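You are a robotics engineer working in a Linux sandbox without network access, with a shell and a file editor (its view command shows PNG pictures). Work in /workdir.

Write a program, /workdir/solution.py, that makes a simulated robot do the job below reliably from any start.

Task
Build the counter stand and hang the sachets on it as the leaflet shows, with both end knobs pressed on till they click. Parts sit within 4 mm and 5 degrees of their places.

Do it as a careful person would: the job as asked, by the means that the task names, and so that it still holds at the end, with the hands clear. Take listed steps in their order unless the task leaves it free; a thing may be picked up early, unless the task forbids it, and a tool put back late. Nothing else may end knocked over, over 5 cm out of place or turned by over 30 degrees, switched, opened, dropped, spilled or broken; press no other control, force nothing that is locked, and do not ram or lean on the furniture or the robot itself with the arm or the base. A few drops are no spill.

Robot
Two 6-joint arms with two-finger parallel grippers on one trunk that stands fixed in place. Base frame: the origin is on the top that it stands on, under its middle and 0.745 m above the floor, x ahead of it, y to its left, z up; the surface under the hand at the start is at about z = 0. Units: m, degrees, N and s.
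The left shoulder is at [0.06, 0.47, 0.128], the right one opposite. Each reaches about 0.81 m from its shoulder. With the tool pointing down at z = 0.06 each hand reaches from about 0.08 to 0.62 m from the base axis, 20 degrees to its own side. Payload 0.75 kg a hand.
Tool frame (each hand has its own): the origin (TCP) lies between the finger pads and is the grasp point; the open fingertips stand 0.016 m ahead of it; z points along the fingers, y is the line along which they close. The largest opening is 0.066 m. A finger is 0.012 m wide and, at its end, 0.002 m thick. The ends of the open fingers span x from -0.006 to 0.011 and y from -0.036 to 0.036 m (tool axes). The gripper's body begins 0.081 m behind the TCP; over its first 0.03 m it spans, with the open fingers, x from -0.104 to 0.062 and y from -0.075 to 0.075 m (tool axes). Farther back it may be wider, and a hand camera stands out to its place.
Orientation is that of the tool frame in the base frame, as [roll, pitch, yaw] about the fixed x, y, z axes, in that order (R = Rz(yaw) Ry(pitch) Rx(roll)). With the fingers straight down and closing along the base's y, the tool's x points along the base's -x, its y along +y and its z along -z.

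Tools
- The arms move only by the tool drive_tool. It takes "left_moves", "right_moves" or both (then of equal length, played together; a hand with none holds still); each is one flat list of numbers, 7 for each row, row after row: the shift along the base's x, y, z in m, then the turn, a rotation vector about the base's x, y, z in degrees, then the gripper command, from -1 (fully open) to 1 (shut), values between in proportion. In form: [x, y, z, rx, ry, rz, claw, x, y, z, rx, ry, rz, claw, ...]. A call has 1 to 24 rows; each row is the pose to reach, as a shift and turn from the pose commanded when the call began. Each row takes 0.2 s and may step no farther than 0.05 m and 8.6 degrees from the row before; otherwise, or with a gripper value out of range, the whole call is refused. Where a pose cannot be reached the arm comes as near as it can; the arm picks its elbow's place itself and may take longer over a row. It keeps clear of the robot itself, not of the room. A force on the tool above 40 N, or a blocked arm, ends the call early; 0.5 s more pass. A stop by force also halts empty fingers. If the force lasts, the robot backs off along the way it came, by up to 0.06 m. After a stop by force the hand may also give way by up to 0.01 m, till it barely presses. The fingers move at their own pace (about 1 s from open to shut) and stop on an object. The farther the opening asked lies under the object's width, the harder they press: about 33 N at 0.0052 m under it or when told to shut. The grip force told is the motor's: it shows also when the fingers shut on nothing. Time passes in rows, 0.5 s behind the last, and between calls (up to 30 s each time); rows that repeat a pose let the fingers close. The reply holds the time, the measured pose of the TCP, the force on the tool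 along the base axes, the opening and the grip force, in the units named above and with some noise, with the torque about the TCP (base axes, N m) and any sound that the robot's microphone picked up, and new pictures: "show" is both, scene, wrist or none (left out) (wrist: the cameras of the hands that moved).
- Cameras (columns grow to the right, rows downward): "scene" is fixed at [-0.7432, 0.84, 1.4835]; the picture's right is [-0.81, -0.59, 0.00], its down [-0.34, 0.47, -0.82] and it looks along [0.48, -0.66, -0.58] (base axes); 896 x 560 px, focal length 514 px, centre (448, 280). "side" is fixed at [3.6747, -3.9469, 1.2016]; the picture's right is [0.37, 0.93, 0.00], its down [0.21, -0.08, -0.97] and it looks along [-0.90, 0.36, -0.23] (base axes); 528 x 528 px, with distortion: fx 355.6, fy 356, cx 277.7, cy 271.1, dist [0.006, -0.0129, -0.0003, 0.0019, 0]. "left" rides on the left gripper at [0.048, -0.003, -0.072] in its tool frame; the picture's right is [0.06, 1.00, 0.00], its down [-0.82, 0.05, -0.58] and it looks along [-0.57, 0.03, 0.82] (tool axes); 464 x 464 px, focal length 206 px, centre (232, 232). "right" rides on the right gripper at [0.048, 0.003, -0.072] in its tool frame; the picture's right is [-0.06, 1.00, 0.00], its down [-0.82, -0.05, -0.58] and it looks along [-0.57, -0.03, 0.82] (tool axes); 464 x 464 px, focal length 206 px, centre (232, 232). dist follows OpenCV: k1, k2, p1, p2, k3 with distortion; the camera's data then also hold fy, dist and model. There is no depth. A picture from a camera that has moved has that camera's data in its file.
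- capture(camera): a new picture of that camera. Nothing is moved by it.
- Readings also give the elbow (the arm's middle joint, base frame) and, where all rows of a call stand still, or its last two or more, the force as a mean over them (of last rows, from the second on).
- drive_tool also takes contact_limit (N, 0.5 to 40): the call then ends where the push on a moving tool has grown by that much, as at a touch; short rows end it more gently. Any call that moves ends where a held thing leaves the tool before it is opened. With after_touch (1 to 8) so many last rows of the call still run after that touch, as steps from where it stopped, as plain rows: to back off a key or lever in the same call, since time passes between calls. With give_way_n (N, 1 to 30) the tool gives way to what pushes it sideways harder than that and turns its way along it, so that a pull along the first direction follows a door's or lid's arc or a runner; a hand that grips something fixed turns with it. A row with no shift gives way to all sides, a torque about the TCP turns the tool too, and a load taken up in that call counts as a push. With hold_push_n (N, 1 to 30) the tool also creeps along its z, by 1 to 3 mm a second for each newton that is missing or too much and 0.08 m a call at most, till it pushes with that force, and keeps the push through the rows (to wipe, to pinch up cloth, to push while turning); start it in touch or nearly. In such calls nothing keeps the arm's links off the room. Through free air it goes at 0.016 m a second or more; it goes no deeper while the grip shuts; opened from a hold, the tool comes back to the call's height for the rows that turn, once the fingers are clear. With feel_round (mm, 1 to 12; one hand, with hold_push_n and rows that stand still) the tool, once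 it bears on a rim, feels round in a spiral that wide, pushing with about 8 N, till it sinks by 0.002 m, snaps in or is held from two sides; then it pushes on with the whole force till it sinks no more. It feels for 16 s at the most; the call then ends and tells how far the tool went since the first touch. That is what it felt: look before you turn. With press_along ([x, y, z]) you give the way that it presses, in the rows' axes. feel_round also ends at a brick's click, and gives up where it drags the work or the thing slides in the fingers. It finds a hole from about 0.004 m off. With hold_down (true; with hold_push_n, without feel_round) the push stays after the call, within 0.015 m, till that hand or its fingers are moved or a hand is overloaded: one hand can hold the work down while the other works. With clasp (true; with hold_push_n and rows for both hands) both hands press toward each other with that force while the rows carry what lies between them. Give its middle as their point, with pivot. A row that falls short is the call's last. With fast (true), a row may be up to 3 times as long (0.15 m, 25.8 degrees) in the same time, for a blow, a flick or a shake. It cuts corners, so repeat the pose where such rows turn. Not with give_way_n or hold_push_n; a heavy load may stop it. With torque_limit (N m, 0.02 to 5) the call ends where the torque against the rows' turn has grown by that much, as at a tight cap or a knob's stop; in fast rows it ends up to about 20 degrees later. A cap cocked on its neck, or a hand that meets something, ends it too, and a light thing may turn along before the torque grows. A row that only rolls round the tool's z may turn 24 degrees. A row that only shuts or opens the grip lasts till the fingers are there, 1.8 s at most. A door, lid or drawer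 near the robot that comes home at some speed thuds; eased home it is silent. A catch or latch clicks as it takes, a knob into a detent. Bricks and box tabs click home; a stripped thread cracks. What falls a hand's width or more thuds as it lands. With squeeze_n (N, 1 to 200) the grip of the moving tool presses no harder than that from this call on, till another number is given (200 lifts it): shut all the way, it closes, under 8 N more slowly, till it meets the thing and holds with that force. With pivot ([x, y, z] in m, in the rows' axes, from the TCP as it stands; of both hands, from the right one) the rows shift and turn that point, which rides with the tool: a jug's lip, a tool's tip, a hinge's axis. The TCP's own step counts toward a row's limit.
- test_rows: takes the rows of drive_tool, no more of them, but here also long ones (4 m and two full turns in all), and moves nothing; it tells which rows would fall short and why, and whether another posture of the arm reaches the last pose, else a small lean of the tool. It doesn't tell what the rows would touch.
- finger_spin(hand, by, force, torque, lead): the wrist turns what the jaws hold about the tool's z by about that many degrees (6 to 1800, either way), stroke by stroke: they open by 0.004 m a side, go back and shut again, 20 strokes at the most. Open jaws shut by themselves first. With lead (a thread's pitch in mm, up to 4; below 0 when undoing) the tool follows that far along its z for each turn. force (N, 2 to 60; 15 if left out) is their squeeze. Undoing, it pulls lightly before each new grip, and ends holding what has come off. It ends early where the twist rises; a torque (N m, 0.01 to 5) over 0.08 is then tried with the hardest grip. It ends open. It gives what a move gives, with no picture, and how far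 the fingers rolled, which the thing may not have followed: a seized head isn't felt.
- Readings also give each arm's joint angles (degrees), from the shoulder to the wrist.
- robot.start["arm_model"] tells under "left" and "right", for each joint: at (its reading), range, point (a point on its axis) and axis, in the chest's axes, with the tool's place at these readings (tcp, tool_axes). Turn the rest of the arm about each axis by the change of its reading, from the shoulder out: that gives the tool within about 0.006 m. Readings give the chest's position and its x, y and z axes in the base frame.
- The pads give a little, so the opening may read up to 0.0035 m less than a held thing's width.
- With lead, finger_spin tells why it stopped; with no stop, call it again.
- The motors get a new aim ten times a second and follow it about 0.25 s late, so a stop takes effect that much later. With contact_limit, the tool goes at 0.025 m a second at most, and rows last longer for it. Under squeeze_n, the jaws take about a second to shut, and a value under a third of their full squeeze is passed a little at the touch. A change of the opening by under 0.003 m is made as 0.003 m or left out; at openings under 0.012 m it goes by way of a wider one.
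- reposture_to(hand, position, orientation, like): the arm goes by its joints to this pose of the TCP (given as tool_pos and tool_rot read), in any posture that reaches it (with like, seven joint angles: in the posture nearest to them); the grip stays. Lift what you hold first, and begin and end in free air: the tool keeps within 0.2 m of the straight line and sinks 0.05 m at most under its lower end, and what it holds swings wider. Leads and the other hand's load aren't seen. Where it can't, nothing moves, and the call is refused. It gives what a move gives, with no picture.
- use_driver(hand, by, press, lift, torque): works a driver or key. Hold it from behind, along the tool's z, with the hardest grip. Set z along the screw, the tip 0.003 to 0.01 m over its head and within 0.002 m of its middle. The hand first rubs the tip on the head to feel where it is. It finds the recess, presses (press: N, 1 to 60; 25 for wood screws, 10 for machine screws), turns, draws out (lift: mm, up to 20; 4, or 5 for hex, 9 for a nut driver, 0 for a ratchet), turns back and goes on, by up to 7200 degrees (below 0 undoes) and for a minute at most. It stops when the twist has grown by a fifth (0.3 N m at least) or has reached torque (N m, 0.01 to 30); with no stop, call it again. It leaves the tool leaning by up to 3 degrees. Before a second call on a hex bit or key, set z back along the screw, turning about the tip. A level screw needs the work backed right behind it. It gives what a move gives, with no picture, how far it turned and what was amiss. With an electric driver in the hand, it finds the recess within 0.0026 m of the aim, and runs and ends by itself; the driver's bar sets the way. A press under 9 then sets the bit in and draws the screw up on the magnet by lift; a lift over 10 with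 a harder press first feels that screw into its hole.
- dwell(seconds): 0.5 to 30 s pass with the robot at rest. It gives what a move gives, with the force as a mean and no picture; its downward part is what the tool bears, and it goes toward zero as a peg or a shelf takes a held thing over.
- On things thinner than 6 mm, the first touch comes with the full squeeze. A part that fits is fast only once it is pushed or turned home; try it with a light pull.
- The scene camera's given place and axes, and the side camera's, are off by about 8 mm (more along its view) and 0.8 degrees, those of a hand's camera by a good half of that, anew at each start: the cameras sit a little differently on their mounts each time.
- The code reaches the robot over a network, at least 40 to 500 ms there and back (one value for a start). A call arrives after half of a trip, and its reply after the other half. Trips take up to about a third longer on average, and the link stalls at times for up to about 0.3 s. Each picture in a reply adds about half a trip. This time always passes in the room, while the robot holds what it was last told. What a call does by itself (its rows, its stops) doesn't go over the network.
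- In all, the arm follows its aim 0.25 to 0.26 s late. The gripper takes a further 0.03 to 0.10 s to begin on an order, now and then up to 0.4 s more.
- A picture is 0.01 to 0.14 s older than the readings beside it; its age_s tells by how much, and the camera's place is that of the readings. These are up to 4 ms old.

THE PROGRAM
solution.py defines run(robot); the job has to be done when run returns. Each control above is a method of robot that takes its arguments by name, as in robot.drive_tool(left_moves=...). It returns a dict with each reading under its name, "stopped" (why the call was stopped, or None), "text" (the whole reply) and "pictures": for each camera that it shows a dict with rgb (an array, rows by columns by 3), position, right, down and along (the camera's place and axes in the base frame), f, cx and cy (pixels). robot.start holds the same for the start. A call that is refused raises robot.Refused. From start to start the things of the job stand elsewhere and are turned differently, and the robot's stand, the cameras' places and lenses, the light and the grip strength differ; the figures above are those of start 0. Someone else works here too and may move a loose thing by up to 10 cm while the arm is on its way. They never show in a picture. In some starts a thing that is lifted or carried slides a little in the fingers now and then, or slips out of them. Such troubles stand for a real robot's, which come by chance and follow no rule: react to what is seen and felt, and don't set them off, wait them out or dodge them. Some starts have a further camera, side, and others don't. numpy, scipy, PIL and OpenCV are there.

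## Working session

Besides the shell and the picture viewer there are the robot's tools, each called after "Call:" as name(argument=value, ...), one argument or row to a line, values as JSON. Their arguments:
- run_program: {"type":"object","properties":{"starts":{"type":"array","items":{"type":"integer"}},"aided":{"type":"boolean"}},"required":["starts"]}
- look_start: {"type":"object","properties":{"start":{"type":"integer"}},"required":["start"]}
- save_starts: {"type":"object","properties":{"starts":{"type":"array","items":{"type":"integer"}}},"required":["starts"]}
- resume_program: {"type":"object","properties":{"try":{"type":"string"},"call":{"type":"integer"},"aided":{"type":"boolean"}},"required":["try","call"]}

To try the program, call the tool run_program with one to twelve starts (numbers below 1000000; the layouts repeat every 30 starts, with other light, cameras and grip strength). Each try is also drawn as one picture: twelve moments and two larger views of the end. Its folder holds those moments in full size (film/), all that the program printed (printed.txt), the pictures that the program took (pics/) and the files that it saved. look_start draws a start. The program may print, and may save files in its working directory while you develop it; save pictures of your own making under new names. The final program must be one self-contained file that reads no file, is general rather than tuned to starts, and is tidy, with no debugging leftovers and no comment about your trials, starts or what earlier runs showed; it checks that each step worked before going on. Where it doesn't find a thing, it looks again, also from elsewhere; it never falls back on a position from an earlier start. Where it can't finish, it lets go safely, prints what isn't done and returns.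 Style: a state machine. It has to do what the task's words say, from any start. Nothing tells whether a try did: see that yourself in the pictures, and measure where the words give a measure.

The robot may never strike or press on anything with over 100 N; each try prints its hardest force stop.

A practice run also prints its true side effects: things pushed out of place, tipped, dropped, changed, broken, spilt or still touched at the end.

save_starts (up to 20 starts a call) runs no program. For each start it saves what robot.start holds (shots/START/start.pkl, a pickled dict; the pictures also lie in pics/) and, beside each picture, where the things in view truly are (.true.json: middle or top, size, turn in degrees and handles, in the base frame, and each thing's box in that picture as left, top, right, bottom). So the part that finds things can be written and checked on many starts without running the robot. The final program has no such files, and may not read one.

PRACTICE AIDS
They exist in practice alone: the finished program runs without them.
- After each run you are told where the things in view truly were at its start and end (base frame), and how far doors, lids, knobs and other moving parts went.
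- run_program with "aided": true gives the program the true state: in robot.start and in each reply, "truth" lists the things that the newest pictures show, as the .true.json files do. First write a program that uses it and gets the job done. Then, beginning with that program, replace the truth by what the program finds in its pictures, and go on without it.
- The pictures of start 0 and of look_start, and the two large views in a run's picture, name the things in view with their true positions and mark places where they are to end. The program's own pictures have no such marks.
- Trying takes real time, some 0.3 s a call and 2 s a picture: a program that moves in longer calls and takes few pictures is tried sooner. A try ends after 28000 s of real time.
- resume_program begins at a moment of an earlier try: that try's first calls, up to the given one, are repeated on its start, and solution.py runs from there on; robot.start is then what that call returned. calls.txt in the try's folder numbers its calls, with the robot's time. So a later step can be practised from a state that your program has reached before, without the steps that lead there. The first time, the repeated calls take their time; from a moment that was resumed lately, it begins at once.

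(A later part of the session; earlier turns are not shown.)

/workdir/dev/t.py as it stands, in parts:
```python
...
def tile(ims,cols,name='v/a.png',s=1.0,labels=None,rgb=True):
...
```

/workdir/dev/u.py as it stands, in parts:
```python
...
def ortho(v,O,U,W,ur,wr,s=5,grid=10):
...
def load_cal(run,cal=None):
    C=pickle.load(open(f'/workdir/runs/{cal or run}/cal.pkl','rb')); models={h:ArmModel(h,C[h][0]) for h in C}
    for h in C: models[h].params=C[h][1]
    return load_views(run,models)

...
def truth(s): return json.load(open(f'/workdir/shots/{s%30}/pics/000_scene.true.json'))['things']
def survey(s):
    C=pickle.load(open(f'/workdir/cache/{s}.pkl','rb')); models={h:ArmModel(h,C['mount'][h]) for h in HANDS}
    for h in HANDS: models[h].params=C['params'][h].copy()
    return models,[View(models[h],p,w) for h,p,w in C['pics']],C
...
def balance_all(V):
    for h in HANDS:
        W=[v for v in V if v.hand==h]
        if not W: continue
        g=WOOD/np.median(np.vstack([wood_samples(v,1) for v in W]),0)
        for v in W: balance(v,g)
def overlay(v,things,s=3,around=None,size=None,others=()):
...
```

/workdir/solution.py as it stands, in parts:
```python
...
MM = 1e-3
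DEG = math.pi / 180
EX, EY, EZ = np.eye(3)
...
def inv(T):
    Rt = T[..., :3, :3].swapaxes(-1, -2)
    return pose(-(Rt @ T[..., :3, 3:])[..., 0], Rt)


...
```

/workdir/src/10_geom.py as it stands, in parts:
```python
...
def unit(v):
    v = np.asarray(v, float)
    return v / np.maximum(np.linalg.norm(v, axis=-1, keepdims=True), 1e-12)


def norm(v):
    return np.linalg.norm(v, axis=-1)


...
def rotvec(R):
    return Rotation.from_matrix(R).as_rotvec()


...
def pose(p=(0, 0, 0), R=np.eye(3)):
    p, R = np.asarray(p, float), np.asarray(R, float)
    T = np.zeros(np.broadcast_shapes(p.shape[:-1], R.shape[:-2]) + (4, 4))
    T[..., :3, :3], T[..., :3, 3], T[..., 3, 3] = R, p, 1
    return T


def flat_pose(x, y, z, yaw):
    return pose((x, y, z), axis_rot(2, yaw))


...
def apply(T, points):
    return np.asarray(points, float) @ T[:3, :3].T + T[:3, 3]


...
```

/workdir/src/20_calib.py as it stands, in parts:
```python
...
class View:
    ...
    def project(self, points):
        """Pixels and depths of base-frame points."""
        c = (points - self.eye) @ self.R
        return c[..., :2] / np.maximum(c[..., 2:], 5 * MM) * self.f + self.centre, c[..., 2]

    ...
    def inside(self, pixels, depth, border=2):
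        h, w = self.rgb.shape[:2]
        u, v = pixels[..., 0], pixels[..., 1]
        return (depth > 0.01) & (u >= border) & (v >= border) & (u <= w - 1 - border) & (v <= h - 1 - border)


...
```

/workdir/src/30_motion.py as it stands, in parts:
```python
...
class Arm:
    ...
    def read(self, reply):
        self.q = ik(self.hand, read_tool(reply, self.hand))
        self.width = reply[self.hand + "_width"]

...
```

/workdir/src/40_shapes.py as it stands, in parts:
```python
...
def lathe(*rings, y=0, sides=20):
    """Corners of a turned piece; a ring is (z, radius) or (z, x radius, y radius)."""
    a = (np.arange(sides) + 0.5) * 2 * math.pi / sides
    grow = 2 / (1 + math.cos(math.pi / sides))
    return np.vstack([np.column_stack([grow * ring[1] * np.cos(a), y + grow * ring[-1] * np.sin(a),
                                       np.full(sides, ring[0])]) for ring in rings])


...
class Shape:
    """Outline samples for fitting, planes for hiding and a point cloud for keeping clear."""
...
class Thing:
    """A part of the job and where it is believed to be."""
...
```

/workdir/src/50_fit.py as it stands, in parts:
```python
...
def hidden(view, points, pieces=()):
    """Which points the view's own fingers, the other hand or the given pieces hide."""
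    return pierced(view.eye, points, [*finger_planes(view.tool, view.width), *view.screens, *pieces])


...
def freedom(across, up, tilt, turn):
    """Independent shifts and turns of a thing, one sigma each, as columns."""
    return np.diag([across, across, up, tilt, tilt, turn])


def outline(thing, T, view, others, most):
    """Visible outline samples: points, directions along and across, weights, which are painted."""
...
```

```bash
cd /workdir && cat src/50_fit.py dev/u.py dev/e_survey.py dev/rec.py dev/build.sh dev/cache.py
```

```text
# ----------------------------------------------------------------------------
# Fitting.  A shape's outline is laid on the edges in one or more views.
# ----------------------------------------------------------------------------
WOOD = np.array([200, 168, 128], np.float32)
PAINTS = {      # middle hue, half its range; saturation from, to; value from, to
    "red": (3, 11, 0.40, 2, 0.25, 2), "orange": (22, 7, 0.58, 2, 0.3, 2), "yellow": (43, 9, 0.56, 2, 0.3, 2),
    "gold": (40, 9, 0.54, 2, 0.25, 2), "green": (115, 45, 0.24, 2, 0.12, 2), "blue": (220, 24, 0.28, 2, 0.12, 2),
    "purple": (290, 32, 0.26, 2, 0.12, 2), "black": (0, 999, -1, 0.5, -1, 0.31), "grey": (0, 999, -1, 0.21, 0.24, 0.54),
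    "chrome": (0, 999, -1, 0.25, 0.36, 0.8), "white": (0, 999, -1, 0.2, 0.72, 9), "wood": (33, 8, 0.23, 0.5, 0.42, 2)}


def to_hsv(colours):
    return cv2.cvtColor(np.ascontiguousarray(colours, np.float32), cv2.COLOR_RGB2HSV)


def likeness(paint, hsv):
    """How like a paint (0..1) each colour is."""
    hue, spread, s_low, s_high, v_low, v_high = PAINTS[paint]
    h, s, v = hsv[..., 0], hsv[..., 1], hsv[..., 2]
    margins = [(spread - np.abs((h - hue + 180) % 360 - 180)) / (2 + 0.3 * spread),
               np.minimum(s - s_low, s_high - s) / 0.12, np.minimum(v - v_low, v_high - v) / 0.1]
    return np.clip(0.5 + np.minimum.reduce(margins), 0, 1)


def hidden(view, points, pieces=()):
    """Which points the view's own fingers, the other hand or the given pieces hide."""
    return pierced(view.eye, points, [*finger_planes(view.tool, view.width), *view.screens, *pieces])


def wood_samples(view, loose):
    """The picture's own colours where it shows bare bench top."""
    grid = np.mgrid[8:view.rgb.shape[1]:12, 8:view.rgb.shape[0]:12].reshape(2, -1).T
    points = view.on_plane(grid, 0)
    keep = (np.abs(points[:, 0] - 0.33) < 0.3) & (np.abs(points[:, 1]) < 0.5)
    keep[keep] = ~hidden(view, points[keep])
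    colours = view.rgb[grid[keep, 1], grid[keep, 0]].astype(np.float32).reshape(-1, 3)
    if not len(colours):
        return colours
    h, s, v = to_hsv(colours[None] * view.gain / 255)[0].T
    return colours[(np.abs(h - 33) < 6 + 12 * loose) & (np.abs(s - 0.36) < 0.1 + 0.1 * loose) & (v > 0.5 - 0.35 * loose)]


def balance(view, usual):
    """Sets the view's gains so that the bench top has the colour WOOD."""
    view.gain = usual
    samples = wood_samples(view, loose=0.4)
    if len(samples) > 60:
        view.gain = WOOD / np.median(samples, 0)


def nudged(T, twist, about):
    return shifted(turned(T, rot(twist[3:]), about), twist[:3])


def freedom(across, up, tilt, turn):
    """Independent shifts and turns of a thing, one sigma each, as columns."""
    return np.diag([across, across, up, tilt, tilt, turn])


def outline(thing, T, view, others, most):
    """Visible outline samples: points, directions along and across, weights, which are painted."""
    shape, edges = thing.shape, thing.shape.edges
    sight = edges.point - apply(inv(T), view.eye)
    index = np.flatnonzero((np.sum(edges.face * sight, 1) < 0) != (np.sum(edges.other_face * sight, 1) < 0))
    pixels, depth = view.project(apply(T, edges.point[index]))
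    across = np.cross(edges.along[index], unit(sight[index]))
    length = shape.SPACING * norm(across) * view.f / np.maximum(depth, 0.01)
    shown = view.inside(pixels, depth, 5)
    if not shown.any():
        return None
    index, across, length = index[shown], unit(across[shown]), np.minimum(length[shown], 4)
    total = np.cumsum(length)
    picks = np.unique(np.searchsorted(total, np.arange(1.0, total[-1], max(3.0, total[-1] / most))))
    index, across = index[picks], across[picks]
    across *= np.sign(np.sum(across * edges.out[index], 1))[:, None]
    rim = ~edges.other_face[index].any(1)
    probe = edges.point[index] + np.where(rim[:, None], 2.5 * MM * edges.face[index], 0.8 * MM * across)
    eye = apply(inv(T), view.eye)
    keep = ~pierced(eye, probe, shape.planes) & ~hidden(view, apply(T, probe), others)
    keep &= rim | ~edges.painted[index] | ~pierced(eye, probe, shape.painted_planes, 3.0)
    if not keep.any():
        return None
    index = index[keep]
    return apply(T, edges.point[index]), edges.along[index] @ T[:3, :3].T, across[keep] @ T[:3, :3].T, edges.painted[index]


def in_front(view, thing, T, others):
    """The pieces of those other things that may hide some of this one."""
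    middle, pieces = apply(T, thing.shape.middle) - view.eye, []
    for other in others:
        there = other.middle - view.eye
        spread = math.asin(min(1, thing.shape.radius / norm(middle))) + math.asin(min(1, other.shape.radius / norm(there)))
        if other is not thing and angle(middle, there) < spread:
            pieces += other.planes()
    return pieces


class Trace:
    """The edges that lie across a thing's outline, up to `reach` pixels to either side."""

    def __init__(self, thing, T, views, others, reach, most=90):
        self.reach, self.about = reach, apply(T, thing.shape.middle)
        steps = np.arange(-reach - 3, reach + 4)
        rows, profiles, painted, self.owner, self.points = [np.zeros((0, 6))], [], [], [], []
        for k, view in enumerate(views):
            seen = outline(thing, T, view, in_front(view, thing, T, others), most)
            if seen is None:
                continue
            points, along, across, is_painted = seen
            pixels, depth = view.project(points)
            way = unit(view.project(points + 0.1 * MM * along)[0] - pixels)
            normal = np.column_stack([way[:, 1], -way[:, 0]])
            scale = np.sum((view.project(points + 0.1 * MM * across)[0] - pixels) * normal, 1) / (0.1 * MM)
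            line = pixels[:, None] + (normal * np.sign(scale)[:, None])[:, None] * steps[:, None]
            profiles.append(sum(view.colours(line + side * way[:, None]) for side in (-1.0, 0.0, 1.0)) / 3)
            rows.append(np.hstack([across, np.cross(points - self.about, across)]) * np.abs(scale)[:, None])
            painted.append(is_painted)
            self.owner += [k] * len(points)
            self.points.append(points)
        self.J, self.owner = np.vstack(rows), np.array(self.owner, int)
        self.count = len(self.J)
        if self.count:
            self.find_edges(np.vstack(profiles), np.concatenate(painted), thing.colour)

    def find_edges(self, profiles, painted, paint):
        slope = norm(profiles[:, 2:] - profiles[:, :-2]) / (0.25 + profiles[:, 1:-1].mean(2))
        before, here, after = slope[:, 1:-3], slope[:, 2:-2], slope[:, 3:-1]
        peak = (here > before) & (here >= after)
        self.place = np.arange(-self.reach, self.reach + 1) + 0.5 * (after - before) / np.maximum(
            2 * here - before - after, 1e-6) * peak
        hsv = to_hsv(profiles)
        like = np.where(painted[:, None], likeness(paint, hsv), likeness("chrome", hsv))
        inner = np.maximum.reduce([like[:, :-6], like[:, 1:-5], like[:, 2:-4]])
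        outer = np.minimum(like[:, 5:-1], like[:, 6:])
        floor = np.where(painted & (paint != "chrome"), 0.08, 0.35)[:, None]
        self.strength = peak * (1 - np.exp(-(here / 0.13) ** 2)) * (floor + (1 - floor) * inner * (1 - 0.85 * outer))

    def match(self, twist, sigma):
        """Per sample, the likeliest edge after a twist: its weight and how far off it is."""
        miss = self.place - (self.J @ twist)[:, None]
        weight = self.strength * np.exp(-0.5 * (miss / sigma) ** 2)
        best = np.arange(self.count), weight.argmax(1)
        return weight[best], miss[best]

    def scores(self, twists, sigma):
        """Mean edge strength under each of many twists (rows)."""
        kernel = np.exp(-0.5 * (np.arange(-8, 9) / sigma) ** 2)
        table = np.minimum(ndimage.convolve1d(self.strength, kernel, axis=1, mode="constant"), 1)
        table = np.pad(table, ((0, 0), (1, 1))).astype(np.float32)
        column = np.clip(np.rint(twists @ self.J.T) + self.reach + 1, 0, table.shape[1] - 1).astype(np.int32)
        return table.ravel()[column + np.arange(self.count, dtype=np.int32) * table.shape[1]].mean(1)


Fit = namedtuple("Fit", "T score count")
DRAWS = np.random.default_rng(0).standard_normal((400, 6))


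def fit(thing, T, views, free, others=(), search=True):
    """The pose near T (within a few times `free`) that lays the outline best on the edges."""
    start, about, x = T, apply(T, thing.shape.middle), np.zeros(free.shape[1])
    if not views:
        return Fit(T, 0.0, 0)
    for spread in (1.2, 0.4) if search else ():
        size = norm(norm(free[:3])) + 0.6 * thing.shape.radius * norm(norm(free[3:]))
        pixels = spread * size * max(v.f / max(norm(about - v.eye), 0.07) for v in views)
        trace = Trace(thing, T, views, others, int(np.clip(1.8 * pixels, 4, 45)), most=50)
        if trace.count < 6:
            return Fit(start, 0.0, 0)
        step = np.zeros_like(x)
        for shrink in (1.0, 0.5, 0.25):
            tries = np.vstack([step, step + spread * shrink * DRAWS[:, :len(x)]])
            scores = trace.scores(tries @ free.T, np.clip(0.22 * pixels * shrink, 1, 4))
            step = tries[np.argmax(scores - 0.004 * np.sum((x + tries) ** 2, 1))]
        x = x + step
        T = nudged(start, free @ x, about)
    for sigmas in ((2.0, 1.5, 1.2), (1.2, 1.0, 0.8)):
        trace = Trace(thing, T, views, others, 5)
        if trace.count < 6:
            return Fit(start, 0.0, 0)
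        A, step = trace.J @ free, np.zeros_like(x)
        for sigma in sigmas:
            weight, miss = trace.match(free @ step, sigma)
            step += np.linalg.solve(A.T * weight @ A + np.eye(len(x)), A.T @ (weight * miss) - x - step)
        x = x + step
        T = nudged(start, free @ x, about)
    return Fit(T, float(trace.match(free @ step, 1.0)[0].mean()), trace.count)
import os
os.environ['OPENBLAS_NUM_THREADS']='1'
exec(open('/workdir/dev/t.py').read())
for _f in sorted(glob.glob('/workdir/src/[1-8]*.py')): exec(compile(open(_f).read(),_f,'exec'))
import time,sys
def load_views(run,models=None):
    L=pickle.load(open(f'/workdir/runs/{run}/log.pkl','rb'))
    P=[(i,h,r) for i,(n,k,r) in enumerate(L) for h in HANDS if h in r.get('pictures',{}) and h+'_width' in r]
    if models is None:
        models={}
        for h in HANDS:
            M=np.array([inv(read_tool(r,h))@read_camera(r['pictures'][h]) for i,g,r in P if g==h])
            models[h]=ArmModel(h,pose(M[:,:3,3].mean(0),Rotation.from_matrix(M[:,:3,:3]).mean().as_matrix()))
    V=[]
    for i,h,r in P: V.append(View(models[h],r['pictures'][h],r[h+'_width'])); V[-1].i=i
    return models,V
def showp(models):
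    for h,m in models.items():
        p=m.params; print(h[0],'off',np.round(p[:6]/DEG,2),'tilt',np.round(p[6:8]/DEG,2),'sh',np.round(p[8:11]/MM,1),'cam',np.round(p[11:14]/MM,1),np.round(p[14:17]/DEG,2),'flex',np.round(p[17:]/DEG,2))
def ortho(v,O,U,W,ur,wr,s=5,grid=10):
    "image of the plane O+u*U+w*W (mm ranges), s px/mm, w upward"
    u=np.arange(ur[0]*s,ur[1]*s)/s; w=np.arange(wr[1]*s,wr[0]*s,-1)/s
    P=np.array(O)+u[None,:,None]*MM*np.array(U)+w[:,None,None]*MM*np.array(W)
    px,_=v.project(P); im=cv2.remap(v.rgb,px[...,0].astype('f4'),px[...,1].astype('f4'),cv2.INTER_CUBIC); o=im.copy()
    for a in range(-300,300,grid):
        if ur[0]<=a<ur[1]: x=int((a-ur[0])*s); cv2.line(o,(x,0),(x,9999),(0,255,255),1); cv2.putText(im,str(a),(x-6,im.shape[0]-3),0,.38,(0,0,255),1)
        if wr[0]<=a<wr[1]: y=int((wr[1]-a)*s); cv2.line(o,(0,y),(9999,y),(0,255,255),1); cv2.putText(im,str(a),(0,y+4),0,.38,(0,0,255),1)
    return cv2.addWeighted(im,.75,o,.25,0)
def tri(obs):
    A=np.zeros((3,3));b=np.zeros(3)
    for v,p in obs: d=v.rays(p); M=np.eye(3)-np.outer(d,d); A+=M;b+=M@v.eye
    X=np.linalg.solve(A,b); return X
def load_cal(run,cal=None):
    C=pickle.load(open(f'/workdir/runs/{cal or run}/cal.pkl','rb')); models={h:ArmModel(h,C[h][0]) for h in C}
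    for h in C: models[h].params=C[h][1]
    return load_views(run,models)

import zlib
def records(run,pix=True):
    f=open(f'/workdir/runs/{run}/rec.pkl','rb'); L=[]
    while True:
        try: L.append(pickle.load(f))
        except EOFError: break
    if pix:
        P={}
        for p in glob.glob(f'/workdir/runs/{run}/pics/*.png'):
            if 'left' in p or 'right' in p:
                im=np.ascontiguousarray(cv2.imread(p)[...,::-1]); P[zlib.crc32(im.tobytes())]=im
        for n,k,r in L:
            if n!='note':
                for c,p in (r.get('pictures') or {}).items(): p['rgb']=P.get(p['rgb'])
    return L
def rec_views(run):
    L=records(run); P=[(i,h,r) for i,(n,k,r) in enumerate(L) if n not in('note','start') for h in HANDS if h in (r.get('pictures') or {})]
    models={}
    for h in HANDS:
        M=np.array([inv(read_tool(r,h))@read_camera(r['pictures'][h]) for i,g,r in P if g==h and h+'_tool_pos' in r])
        models[h]=ArmModel(h,pose(M[:,:3,3].mean(0),Rotation.from_matrix(M[:,:3,:3]).mean().as_matrix()))
    V=[]
    for i,h,r in P: V.append(View(models[h],r['pictures'][h],r.get(h+'_width',.066))); V[-1].i=i
    return models,V
def truth(s): return json.load(open(f'/workdir/shots/{s%30}/pics/000_scene.true.json'))['things']
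def survey(s):
    C=pickle.load(open(f'/workdir/cache/{s}.pkl','rb')); models={h:ArmModel(h,C['mount'][h]) for h in HANDS}
    for h in HANDS: models[h].params=C['params'][h].copy()
    return models,[View(models[h],p,w) for h,p,w in C['pics']],C
LAY=list(range(30))+[32]
def balance_all(V):
    for h in HANDS:
        W=[v for v in V if v.hand==h]
        if not W: continue
        g=WOOD/np.median(np.vstack([wood_samples(v,1) for v in W]),0)
        for v in W: balance(v,g)
def overlay(v,things,s=3,around=None,size=None,others=()):
    im=cv2.resize(np.uint8(255*np.clip(v.rgb*v.gain/255,0,1)**.8),None,fx=s,fy=s,interpolation=cv2.INTER_CUBIC)
    for t in things:
        o=outline(t,t.T,v,in_front(v,t,t.T,others),400)
        if o is None: continue
        for p in (v.project(o[0])[0]+.5)*s-.5: cv2.circle(im,tuple(np.int32(np.round(p*8))),6,(0,255,255),-1,cv2.LINE_AA,3)
    if around is not None:
        c,z=v.project(np.array(around)); r=int(size*v.f/max(z,.03)*s); c=np.int32(c*s)
        im=cv2.resize(cv2.getRectSubPix(im,(2*r,2*r),(float(c[0]),float(c[1]))),(300,300),interpolation=cv2.INTER_AREA if r>150 else cv2.INTER_CUBIC)
    return im
SURVEY = ((0.19, 0.14, 0.28, -70, 10, -90), (0.37, 0.19, 0.29, 80, 5, 0), (0.37, 0.14, 0.3, 80, -15, 0), (0.19, 0.27, 0.29, 30, 30, 0), (0.25, 0.34, 0.29, 60, 35, 0), (0.29, 0.49, 0.27, -10, 45, -70), (0.23, 0.19, 0.27, -80, 35, 0), (0.37, 0.24, 0.27, -110, -15, 0), (0.26, 0.55, 0.28, -110, -15, 0), (0.35, 0.55, 0.3, -30, 0, 70), (0.36, 0.49, 0.29, -90, 30, 20), (0.27, 0.55, 0.3, -60, 30, 0))
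def run(robot):
    import time
    t0=time.time()
    robot=Recorder(robot); rig=Rig(robot)
    rig.follow({h:[ik(h,pose((.28,s*.22,.29),hand_axes(0)))] for h,s in zip(HANDS,(1,-1))})
    for h in HANDS: rig.synchronise(h)
    for x,y,z,yaw,lean,roll in SURVEY:
        Q={h:ik(h,pose((x,s*y,z),hand_axes(s*yaw*DEG,lean*DEG,s*roll*DEG))) for h,s in zip(HANDS,(1,-1))}
        r=rig.follow({h:[q] for h,q in Q.items()},ending=(1,1,1,0),show='wrist')
        robot.note('err',**{h:(Q[h],a.q,a.way) for h,a in rig.arms.items()})
    if MORE: MORE(robot,rig)
MORE=None
# dev only: records all calls (without pixels) so that a run can be replayed offline
import pickle as _pk, time as _tm, zlib as _zl
class Recorder:
    def __init__(s, robot):
        s._r=robot; s.Refused=robot.Refused; s.start=robot.start; s._f=open('rec.pkl','wb'); s._put('start',{},robot.start)
    def _put(s,n,k,r):
        r=dict(r)
        if r.get('pictures'): r['pictures']={c:{**p,'rgb':_zl.crc32(np.ascontiguousarray(p['rgb']).tobytes())} for c,p in r['pictures'].items()}
        _pk.dump((n,k,r),s._f); s._f.flush()
    def note(s,n,**k): _pk.dump(('note',n,k),s._f); s._f.flush()
    def __getattr__(s,n):
        def f(**k):
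            r=getattr(s._r,n)(**k); s._put(n,k,r); return r
        return f
#!/bin/sh
# sh dev/build.sh [exp.py] : src (+ recorder + experiment) -> solution.py
cd /workdir
if [ -n "$1" ]; then
  { echo "import os"; echo "os.environ['OPENBLAS_NUM_THREADS']='1'"; for f in src/*.py dev/rec.py $1; do cat $f; echo; echo; done; } > solution.py
else
  python - <<'P'
import glob
open('solution.py','w').write('\n\n\n'.join(open(f).read().strip('\n') for f in sorted(glob.glob('src/*.py')))+'\n')
P
fi
python -m py_compile solution.py && wc -l solution.py
exec(open('/workdir/dev/u.py').read())
for run in sorted(glob.glob('runs/00[89]*')+glob.glob('runs/01[01]*'))[int(sys.argv[1])::2]:
    run=run[5:]; s=int(run.split('start')[1]); m,V=rec_views(run); L=records(run)
    notes=[i for i,(n,k,r) in enumerate(L) if n=='note']; V=[v for v in V if v.i+1 in notes]
    b=Bundle(m,V)
    for sc in [30,30,10,10,4,4,2,1,1,.7,.7]: b.step(sc)
    err=np.bincount(b.track,b.error)/np.bincount(b.track)
    pickle.dump(dict(mount={h:m[h].nominal_mount for h in m},params={h:m[h].params for h in m},pics=[(v.hand,L[v.i][2]['pictures'][v.hand],v.width) for v in V],points=b.points(),err=err),open(f'cache/{s}.pkl','wb'))
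    print(s,len(V),b.count,[int((b.error[np.array([v.hand==h for v in V])[b.owner]]<1).sum()) for h in HANDS],np.median(b.error).round(2),end=' | ')
```

View /workdir/start0/pics/000_scene.png

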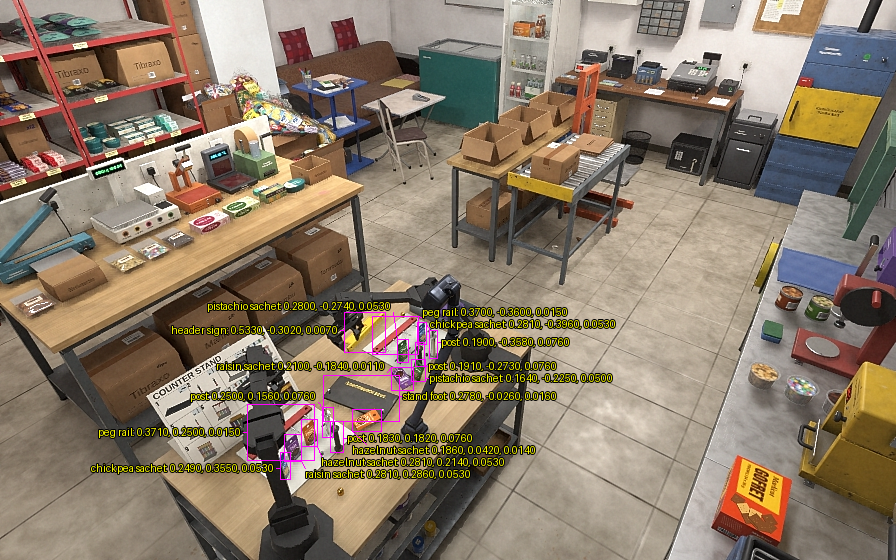

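```bash
cd /workdir && cat dev/t.py && python - <<'E'
exec(open('dev/u.py').read())
for t in truth(0): print({k:v for k,v in t.items() if k!='box'})
E
```

```text
import cv2,numpy as np,pickle,glob,json
np.set_printoptions(precision=3,suppress=True,linewidth=200)
def tile(ims,cols,name='v/a.png',s=1.0,labels=None,rgb=True):
    ims=[np.ascontiguousarray(i[...,::-1] if rgb else i) for i in ims]
    ims=[cv2.resize(i,None,fx=s,fy=s,interpolation=cv2.INTER_CUBIC if s>1 else cv2.INTER_AREA) if s!=1 else i.copy() for i in ims]
    H=max(i.shape[0] for i in ims);W=max(i.shape[1] for i in ims)
    ims=[cv2.copyMakeBorder(i,0,H-i.shape[0],0,W-i.shape[1],0) for i in ims]
    for k,i in enumerate(ims): cv2.putText(i,str(k if labels is None else labels[k]),(3,18),0,.6,(0,255,255),2)
    while len(ims)%cols: ims.append(np.zeros_like(ims[0]))
    cv2.imwrite('/workdir/'+name,np.vstack([np.hstack(ims[r:r+cols]) for r in range(0,len(ims),cols)]))
{'name': 'stand foot', 'centre': [0.278, -0.026, 0.016], 'size': [0.26, 0.12, 0.032], 'yaw': 11.0, 'tilt': 0, 'foot_top_z': [0.0, 0.032]}
{'name': 'post', 'centre': [0.183, 0.182, 0.076], 'size': [0.03, 0.03, 0.136], 'yaw': 104.0, 'tilt': 0, 'foot_top_z': [0.008, 0.144]}
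{'name': 'post', 'centre': [0.191, -0.273, 0.076], 'size': [0.03, 0.03, 0.136], 'yaw': -69.0, 'tilt': 0, 'foot_top_z': [0.008, 0.144]}
{'name': 'peg rail', 'centre': [0.371, 0.25, 0.015], 'size': [0.26, 0.077, 0.013], 'yaw': -90.0, 'tilt': 0, 'foot_top_z': [0.008, 0.021]}
{'name': 'hazelnut sachet', 'centre': [0.281, 0.214, 0.053], 'size': [0.048, 0.02, 0.09], 'yaw': -90.0, 'tilt': 0, 'foot_top_z': [0.008, 0.098]}
{'name': 'pistachio sachet', 'centre': [0.164, -0.225, 0.05], 'size': [0.048, 0.02, 0.09], 'yaw': -8.0, 'tilt': 16, 'foot_top_z': [0.0, 0.1]}
{'name': 'chickpea sachet', 'centre': [0.249, 0.355, 0.053], 'size': [0.048, 0.02, 0.09], 'yaw': 115.0, 'tilt': 0, 'foot_top_z': [0.008, 0.098]}
{'name': 'raisin sachet', 'centre': [0.21, -0.184, 0.011], 'size': [0.048, 0.02, 0.09], 'yaw': -113.0, 'tilt': 96, 'foot_top_z': [-0.008, 0.029]}
{'name': 'post', 'centre': [0.25, 0.156, 0.076], 'size': [0.03, 0.03, 0.136], 'yaw': 87.0, 'tilt': 0, 'foot_top_z': [0.008, 0.144]}
{'name': 'post', 'centre': [0.19, -0.358, 0.076], 'size': [0.03, 0.03, 0.136], 'yaw': 8.0, 'tilt': 0, 'foot_top_z': [0.008, 0.144]}
{'name': 'peg rail', 'centre': [0.37, -0.36, 0.015], 'size': [0.26, 0.077, 0.013], 'yaw': -90.0, 'tilt': 0, 'foot_top_z': [0.008, 0.021]}
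{'name': 'raisin sachet', 'centre': [0.281, 0.286, 0.053], 'size': [0.048, 0.02, 0.09], 'yaw': -90.0, 'tilt': 0, 'foot_top_z': [0.008, 0.098]}
{'name': 'chickpea sachet', 'centre': [0.281, -0.396, 0.053], 'size': [0.048, 0.02, 0.09], 'yaw': -90.0, 'tilt': 0, 'foot_top_z': [0.008, 0.098]}
{'name': 'pistachio sachet', 'centre': [0.28, -0.274, 0.053], 'size': [0.048, 0.02, 0.09], 'yaw': 86.0, 'tilt': 0, 'foot_top_z': [0.008, 0.098]}
{'name': 'hazelnut sachet', 'centre': [0.186, 0.042, 0.014], 'size': [0.048, 0.02, 0.09], 'yaw': -21.0, 'tilt': 86, 'foot_top_z': [0.0, 0.027]}
{'name': 'header sign', 'centre': [0.533, -0.302, 0.007], 'size': [0.26, 0.022, 0.062], 'yaw': -82.0, 'tilt': 100, 'foot_top_z': [-0.009, 0.023]}
```

```bash
cd /workdir && python - <<'E'
exec(open('dev/u.py').read())
m,V,C=survey(0); balance_all(V)
tile([np.uint8(np.clip(v.rgb*v.gain,0,255)) for v in V],6,s=0.68)
E
```

```text
(no output)
```

View /workdir/v/a.png

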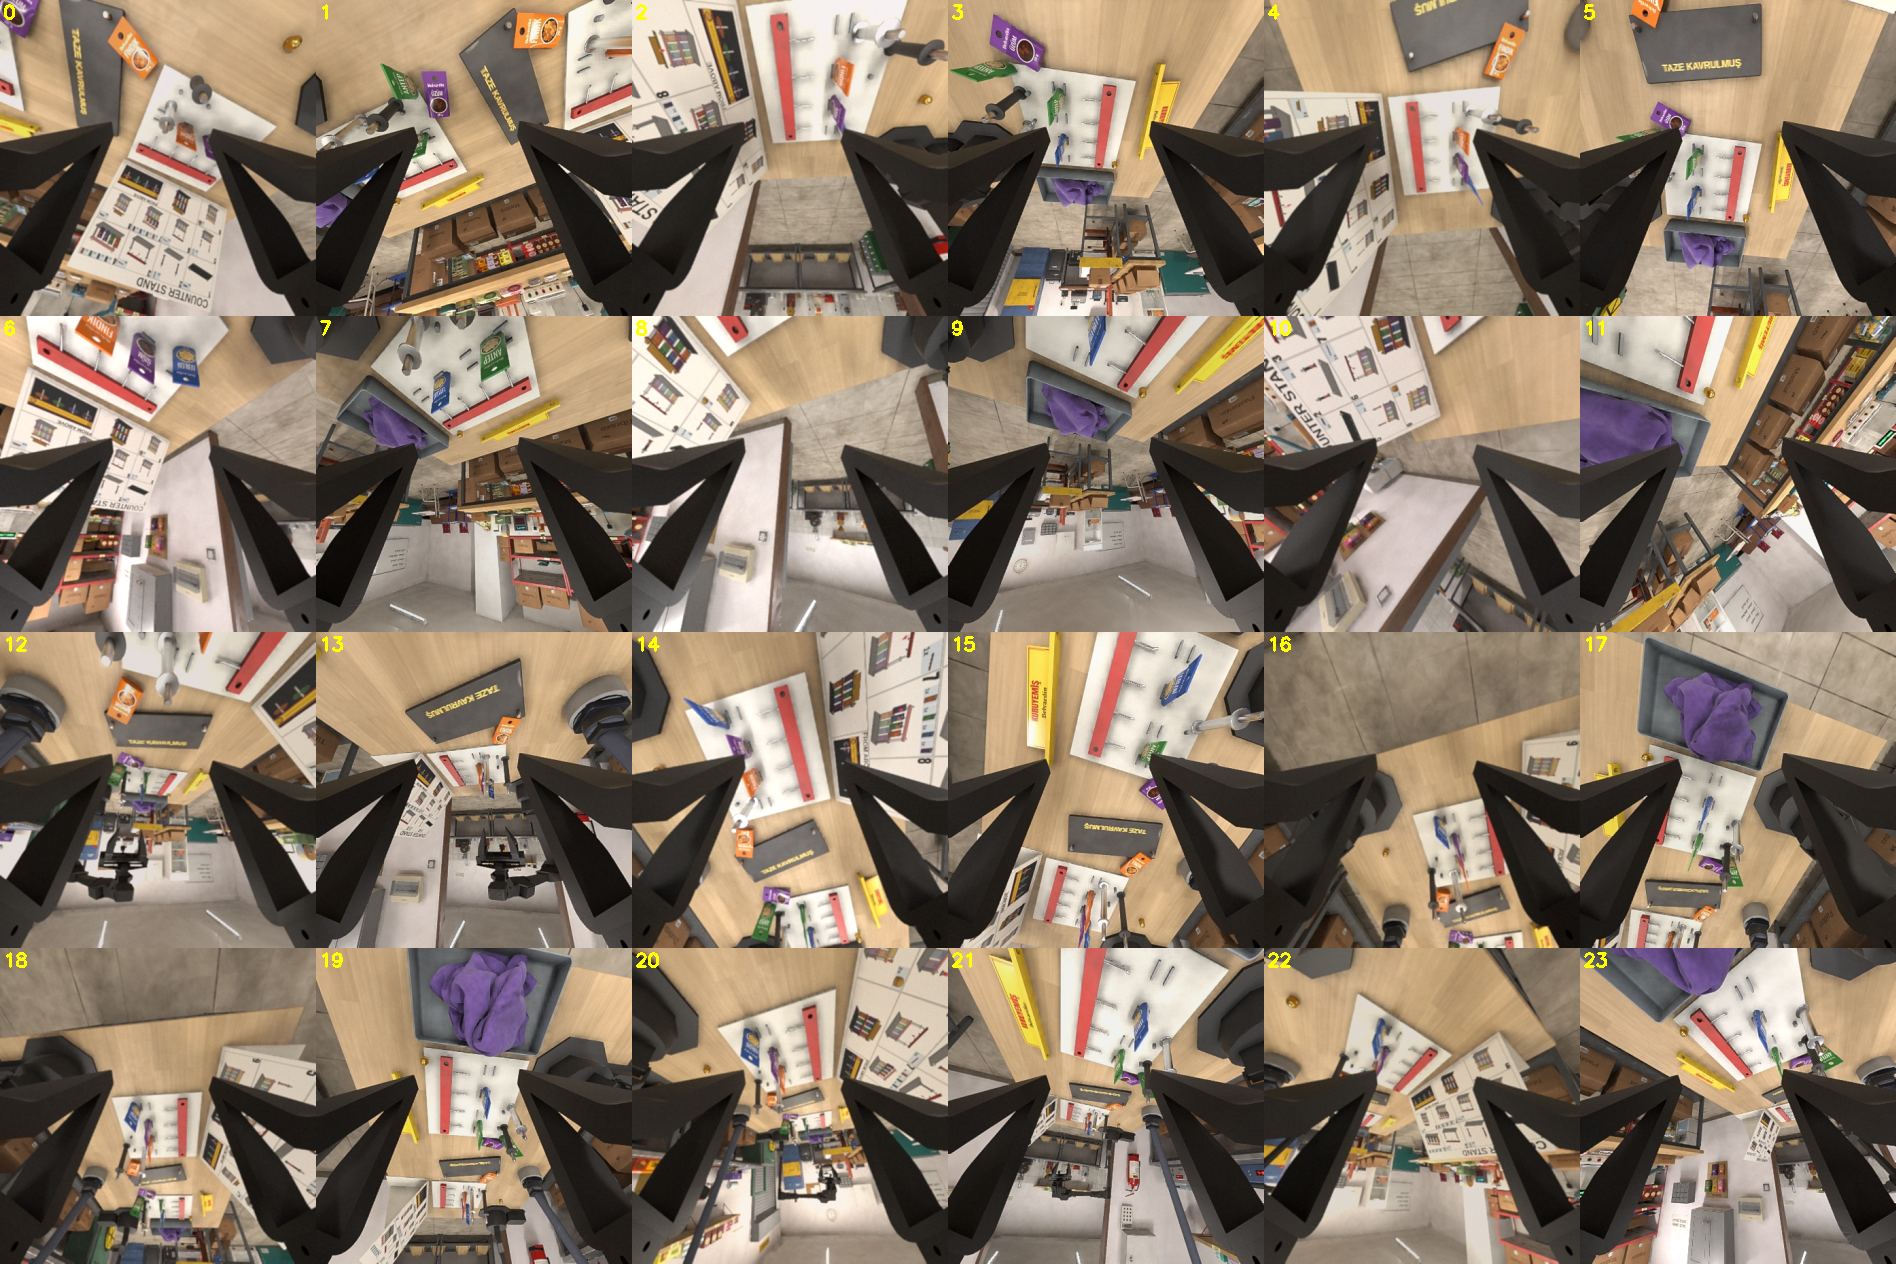

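```bash
cd /workdir && python - <<'E'
exec(open('dev/u.py').read())
ims=[]
for s in (0,3,17):
    m,V,C=survey(s); balance_all(V)
    t=truth(s)[0]; T=flat_pose(*t['centre'][:2],0,(t['yaw']-90)*DEG)@pose((-35*MM,0,0))
    th=Thing(FOOT,'grey',T)
    f=fit(th,T,V,freedom(6*MM,1*MM,.5*DEG,3*DEG)); print(s,f.score,f.count,(inv(T)@f.T)[:3,3]/MM,rotvec((inv(T)@f.T)[:3,:3])/DEG); th.T=f.T
    W=sorted(V,key=lambda v:-len((outline(th,th.T,v,[],400) or [[]])[0]))[:2]
    for v in W:
        for p in ((0,.115,.01),(0,-.115,.01),(.08,.115,.01)): ims.append(overlay(v,[th],4,apply(th.T,p),.05))
tile(ims,6)
E
```

```text
0 0.5670325581545077 1182 [-1.477 -4.664 -0.168] [ 0.291 -0.093  0.446]
3 0.5432541352752231 1199 [-0.095  4.769  0.089] [-0.531  0.103  0.125]
17 0.7040052260527659 1217 [ 6.669 -2.433  1.285] [-0.116 -2.762  0.473]
```

View /workdir/v/a.png

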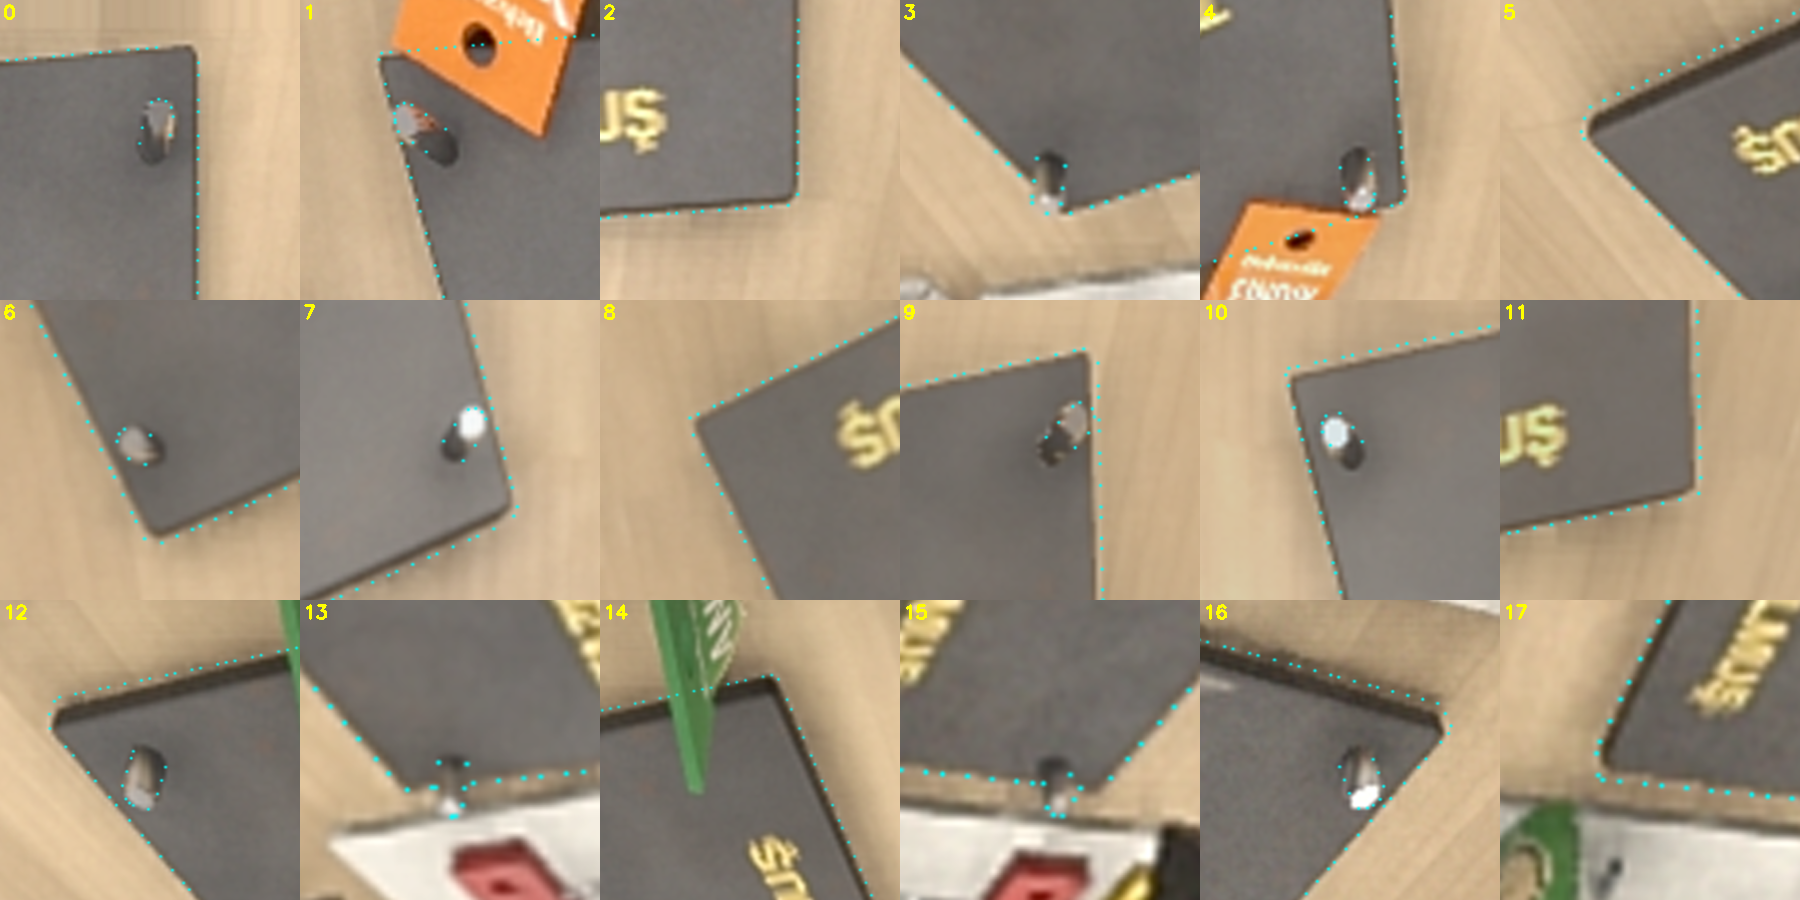

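```bash
cd /workdir && python - <<'E'
exec(open('dev/u.py').read())
PAINTS['grey']=(0,999,-1,.35,-1,.56)
S={}
for s in (0,3,17,5,9,13):
    m,V,C=survey(s); balance_all(V); S[s]=V
for lo,top,tip in ((0,12,32),(0,10,32),(0,8,32),(0,7,32),(0,6,32),(2,10,32),(4,12,32),(2,8,32)):
    sh=Shape("foot", [box((-25, 95), (-130, 130), (lo, top))], [pin(top, tip, y) for y in (-115, 115)]); out=[]
    for s,V in S.items():
        t=truth(s)[0]; T=flat_pose(*t['centre'][:2],0,(t['yaw']-90)*DEG)@pose((-35*MM,0,0))
        th=Thing(sh,'grey',T)
        f=fit(th,T,V,freedom(6*MM,3*MM,1*DEG,3*DEG)); out.append((f.score,f.T[2,3]/MM))
    print(lo,top,tip,np.round(np.array(out).T,2).tolist())
E
```

```text
0 12 32 [[0.61, 0.61, 0.72, 0.71, 0.64, 0.72], [-0.34, -0.66, 1.59, 6.15, 3.87, 1.52]]
0 10 32 [[0.68, 0.68, 0.75, 0.75, 0.7, 0.74], [1.75, 2.85, 3.16, 6.54, 5.6, 2.99]]
0 8 32 [[0.73, 0.75, 0.77, 0.79, 0.75, 0.75], [3.15, 3.88, 4.8, 6.76, 6.84, 4.35]]
0 7 32 [[0.74, 0.77, 0.78, 0.8, 0.78, 0.75], [3.83, 4.26, 5.45, 6.96, 7.36, 5.14]]
0 6 32 [[0.73, 0.79, 0.79, 0.81, 0.79, 0.75], [4.51, 4.71, 6.15, 7.29, 7.87, 5.89]]
2 10 32 [[0.74, 0.76, 0.78, 0.8, 0.77, 0.75], [1.18, 1.79, 2.76, 4.63, 4.84, 2.47]]
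4 12 32 [[0.74, 0.76, 0.79, 0.81, 0.77, 0.76], [-0.73, -0.08, 0.81, 2.69, 2.91, 0.53]]
2 8 32 [[0.74, 0.8, 0.79, 0.82, 0.79, 0.75], [2.53, 2.68, 4.13, 5.23, 5.85, 3.86]]
```

```bash
cd /workdir && python - <<'E'
exec(open('dev/u.py').read())
PAINTS['grey']=(0,999,-1,.35,-1,.56)
m,V=load_cal('007_start17'); balance_all(V)
sh=Shape("foot", [box((-25, 95), (-130, 130), (6, 12))], [pin(12, 32, y) for y in (-115, 115)])
t=truth(17)[0]; T=flat_pose(*t['centre'][:2],0,(t['yaw']-90)*DEG)@pose((-35*MM,0,0))
th=Thing(sh,'grey',T); f=fit(th,T,V,freedom(6*MM,3*MM,1*DEG,3*DEG)); th.T=f.T; print(f.score,(inv(T)@f.T)[:3,3]/MM,rotvec((inv(T)@f.T)[:3,:3])/DEG)
L=[]
for v in V:
    for y in (-.115,.115):
        p=apply(th.T,(0,y,.02)); px,z=v.project(p)
        if v.inside(px,z,30) and not hidden(v,p[None])[0]:
            d=unit(p-v.eye); L.append((v.f/norm(p-v.eye)*math.hypot(d[0],d[1]),v,p,y))
L.sort(key=lambda l:-l[0]); ims=[]
for q,v,p,y in L[:8]:
    d=unit((p-v.eye)*(1,1,0)); ims.append(ortho(v,apply(th.T,(0,y,0)),np.cross(d,EZ),EZ,(-35,35),(-25,45),5))
tile(ims,4)
E
```

```text
0.6517489861964477 [ 6.067 -2.376 -0.728] [-0.246  0.067  0.445]
```

View /workdir/v/a.png

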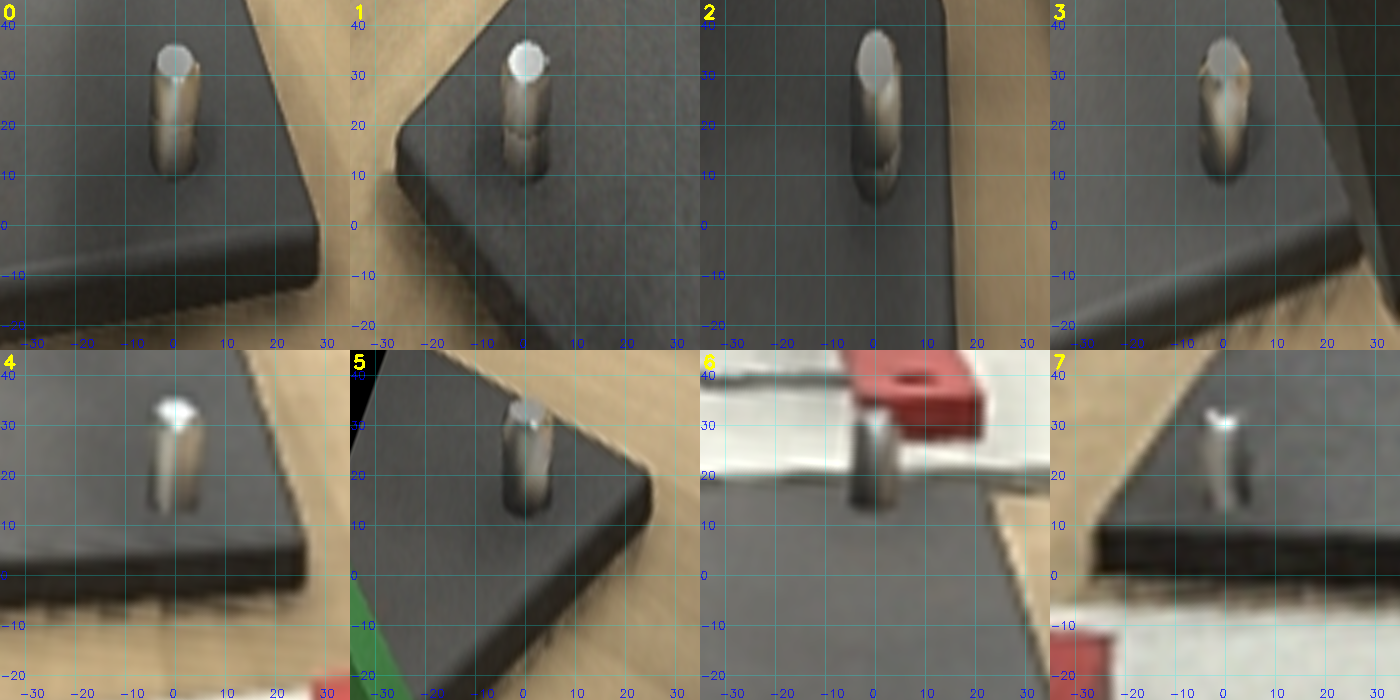

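```bash
cd /workdir && python - <<'E'
exec(open('dev/u.py').read())
PAINTS['grey']=(0,999,-1,.35,-1,.56)
m,V=load_cal('007_start17'); balance_all(V)
def slab(xs,ys,zs,b):
    return np.vstack([box(*[(lo+b*(i!=k),hi-b*(i!=k)) for i,(lo,hi) in enumerate((xs,ys,zs))]) for k in range(3)])
t=truth(17)[0]; T=flat_pose(*t['centre'][:2],0,(t['yaw']-90)*DEG)@pose((-29*MM,-2*MM,0))
def ev(lo,top,b,r,x0,x1,y,c):
    sh=Shape("foot", [slab((x0,x1), (-y,y), (lo, top),b)], [lathe((top, r), (32-c, r), (32, 3.4), y=yy, sides=12) for yy in (-115, 115)])
    f=fit(Thing(sh,'grey',T),T,V,freedom(2*MM,3*MM,1*DEG,1*DEG)); return f.score,f.T[2,3]/MM
p=np.array([4,14,1.2,4.7,-25,95,130,2.])
best=ev(*p); print(best)
for it in range(2):
    for i,d in enumerate((1,1,.4,.3,.7,.7,.7,1)):
        for sg in (1,-1):
            q=p.copy(); q[i]+=sg*d; e=ev(*q)
            if e[0]>best[0]: best,p=e,q; break
    print(p,best)
E
```

```text
(0.6760664489741175, np.float64(-1.232158704138557))
[  5.   14.    1.2   4.4 -24.3  95.  130.    2. ] (0.6974026106937462, np.float64(-0.9195553253455511))
[  4.   14.    1.6   4.1 -24.3  95.  130.    2. ] (0.7121825697100155, np.float64(-0.5006429283210853))
```

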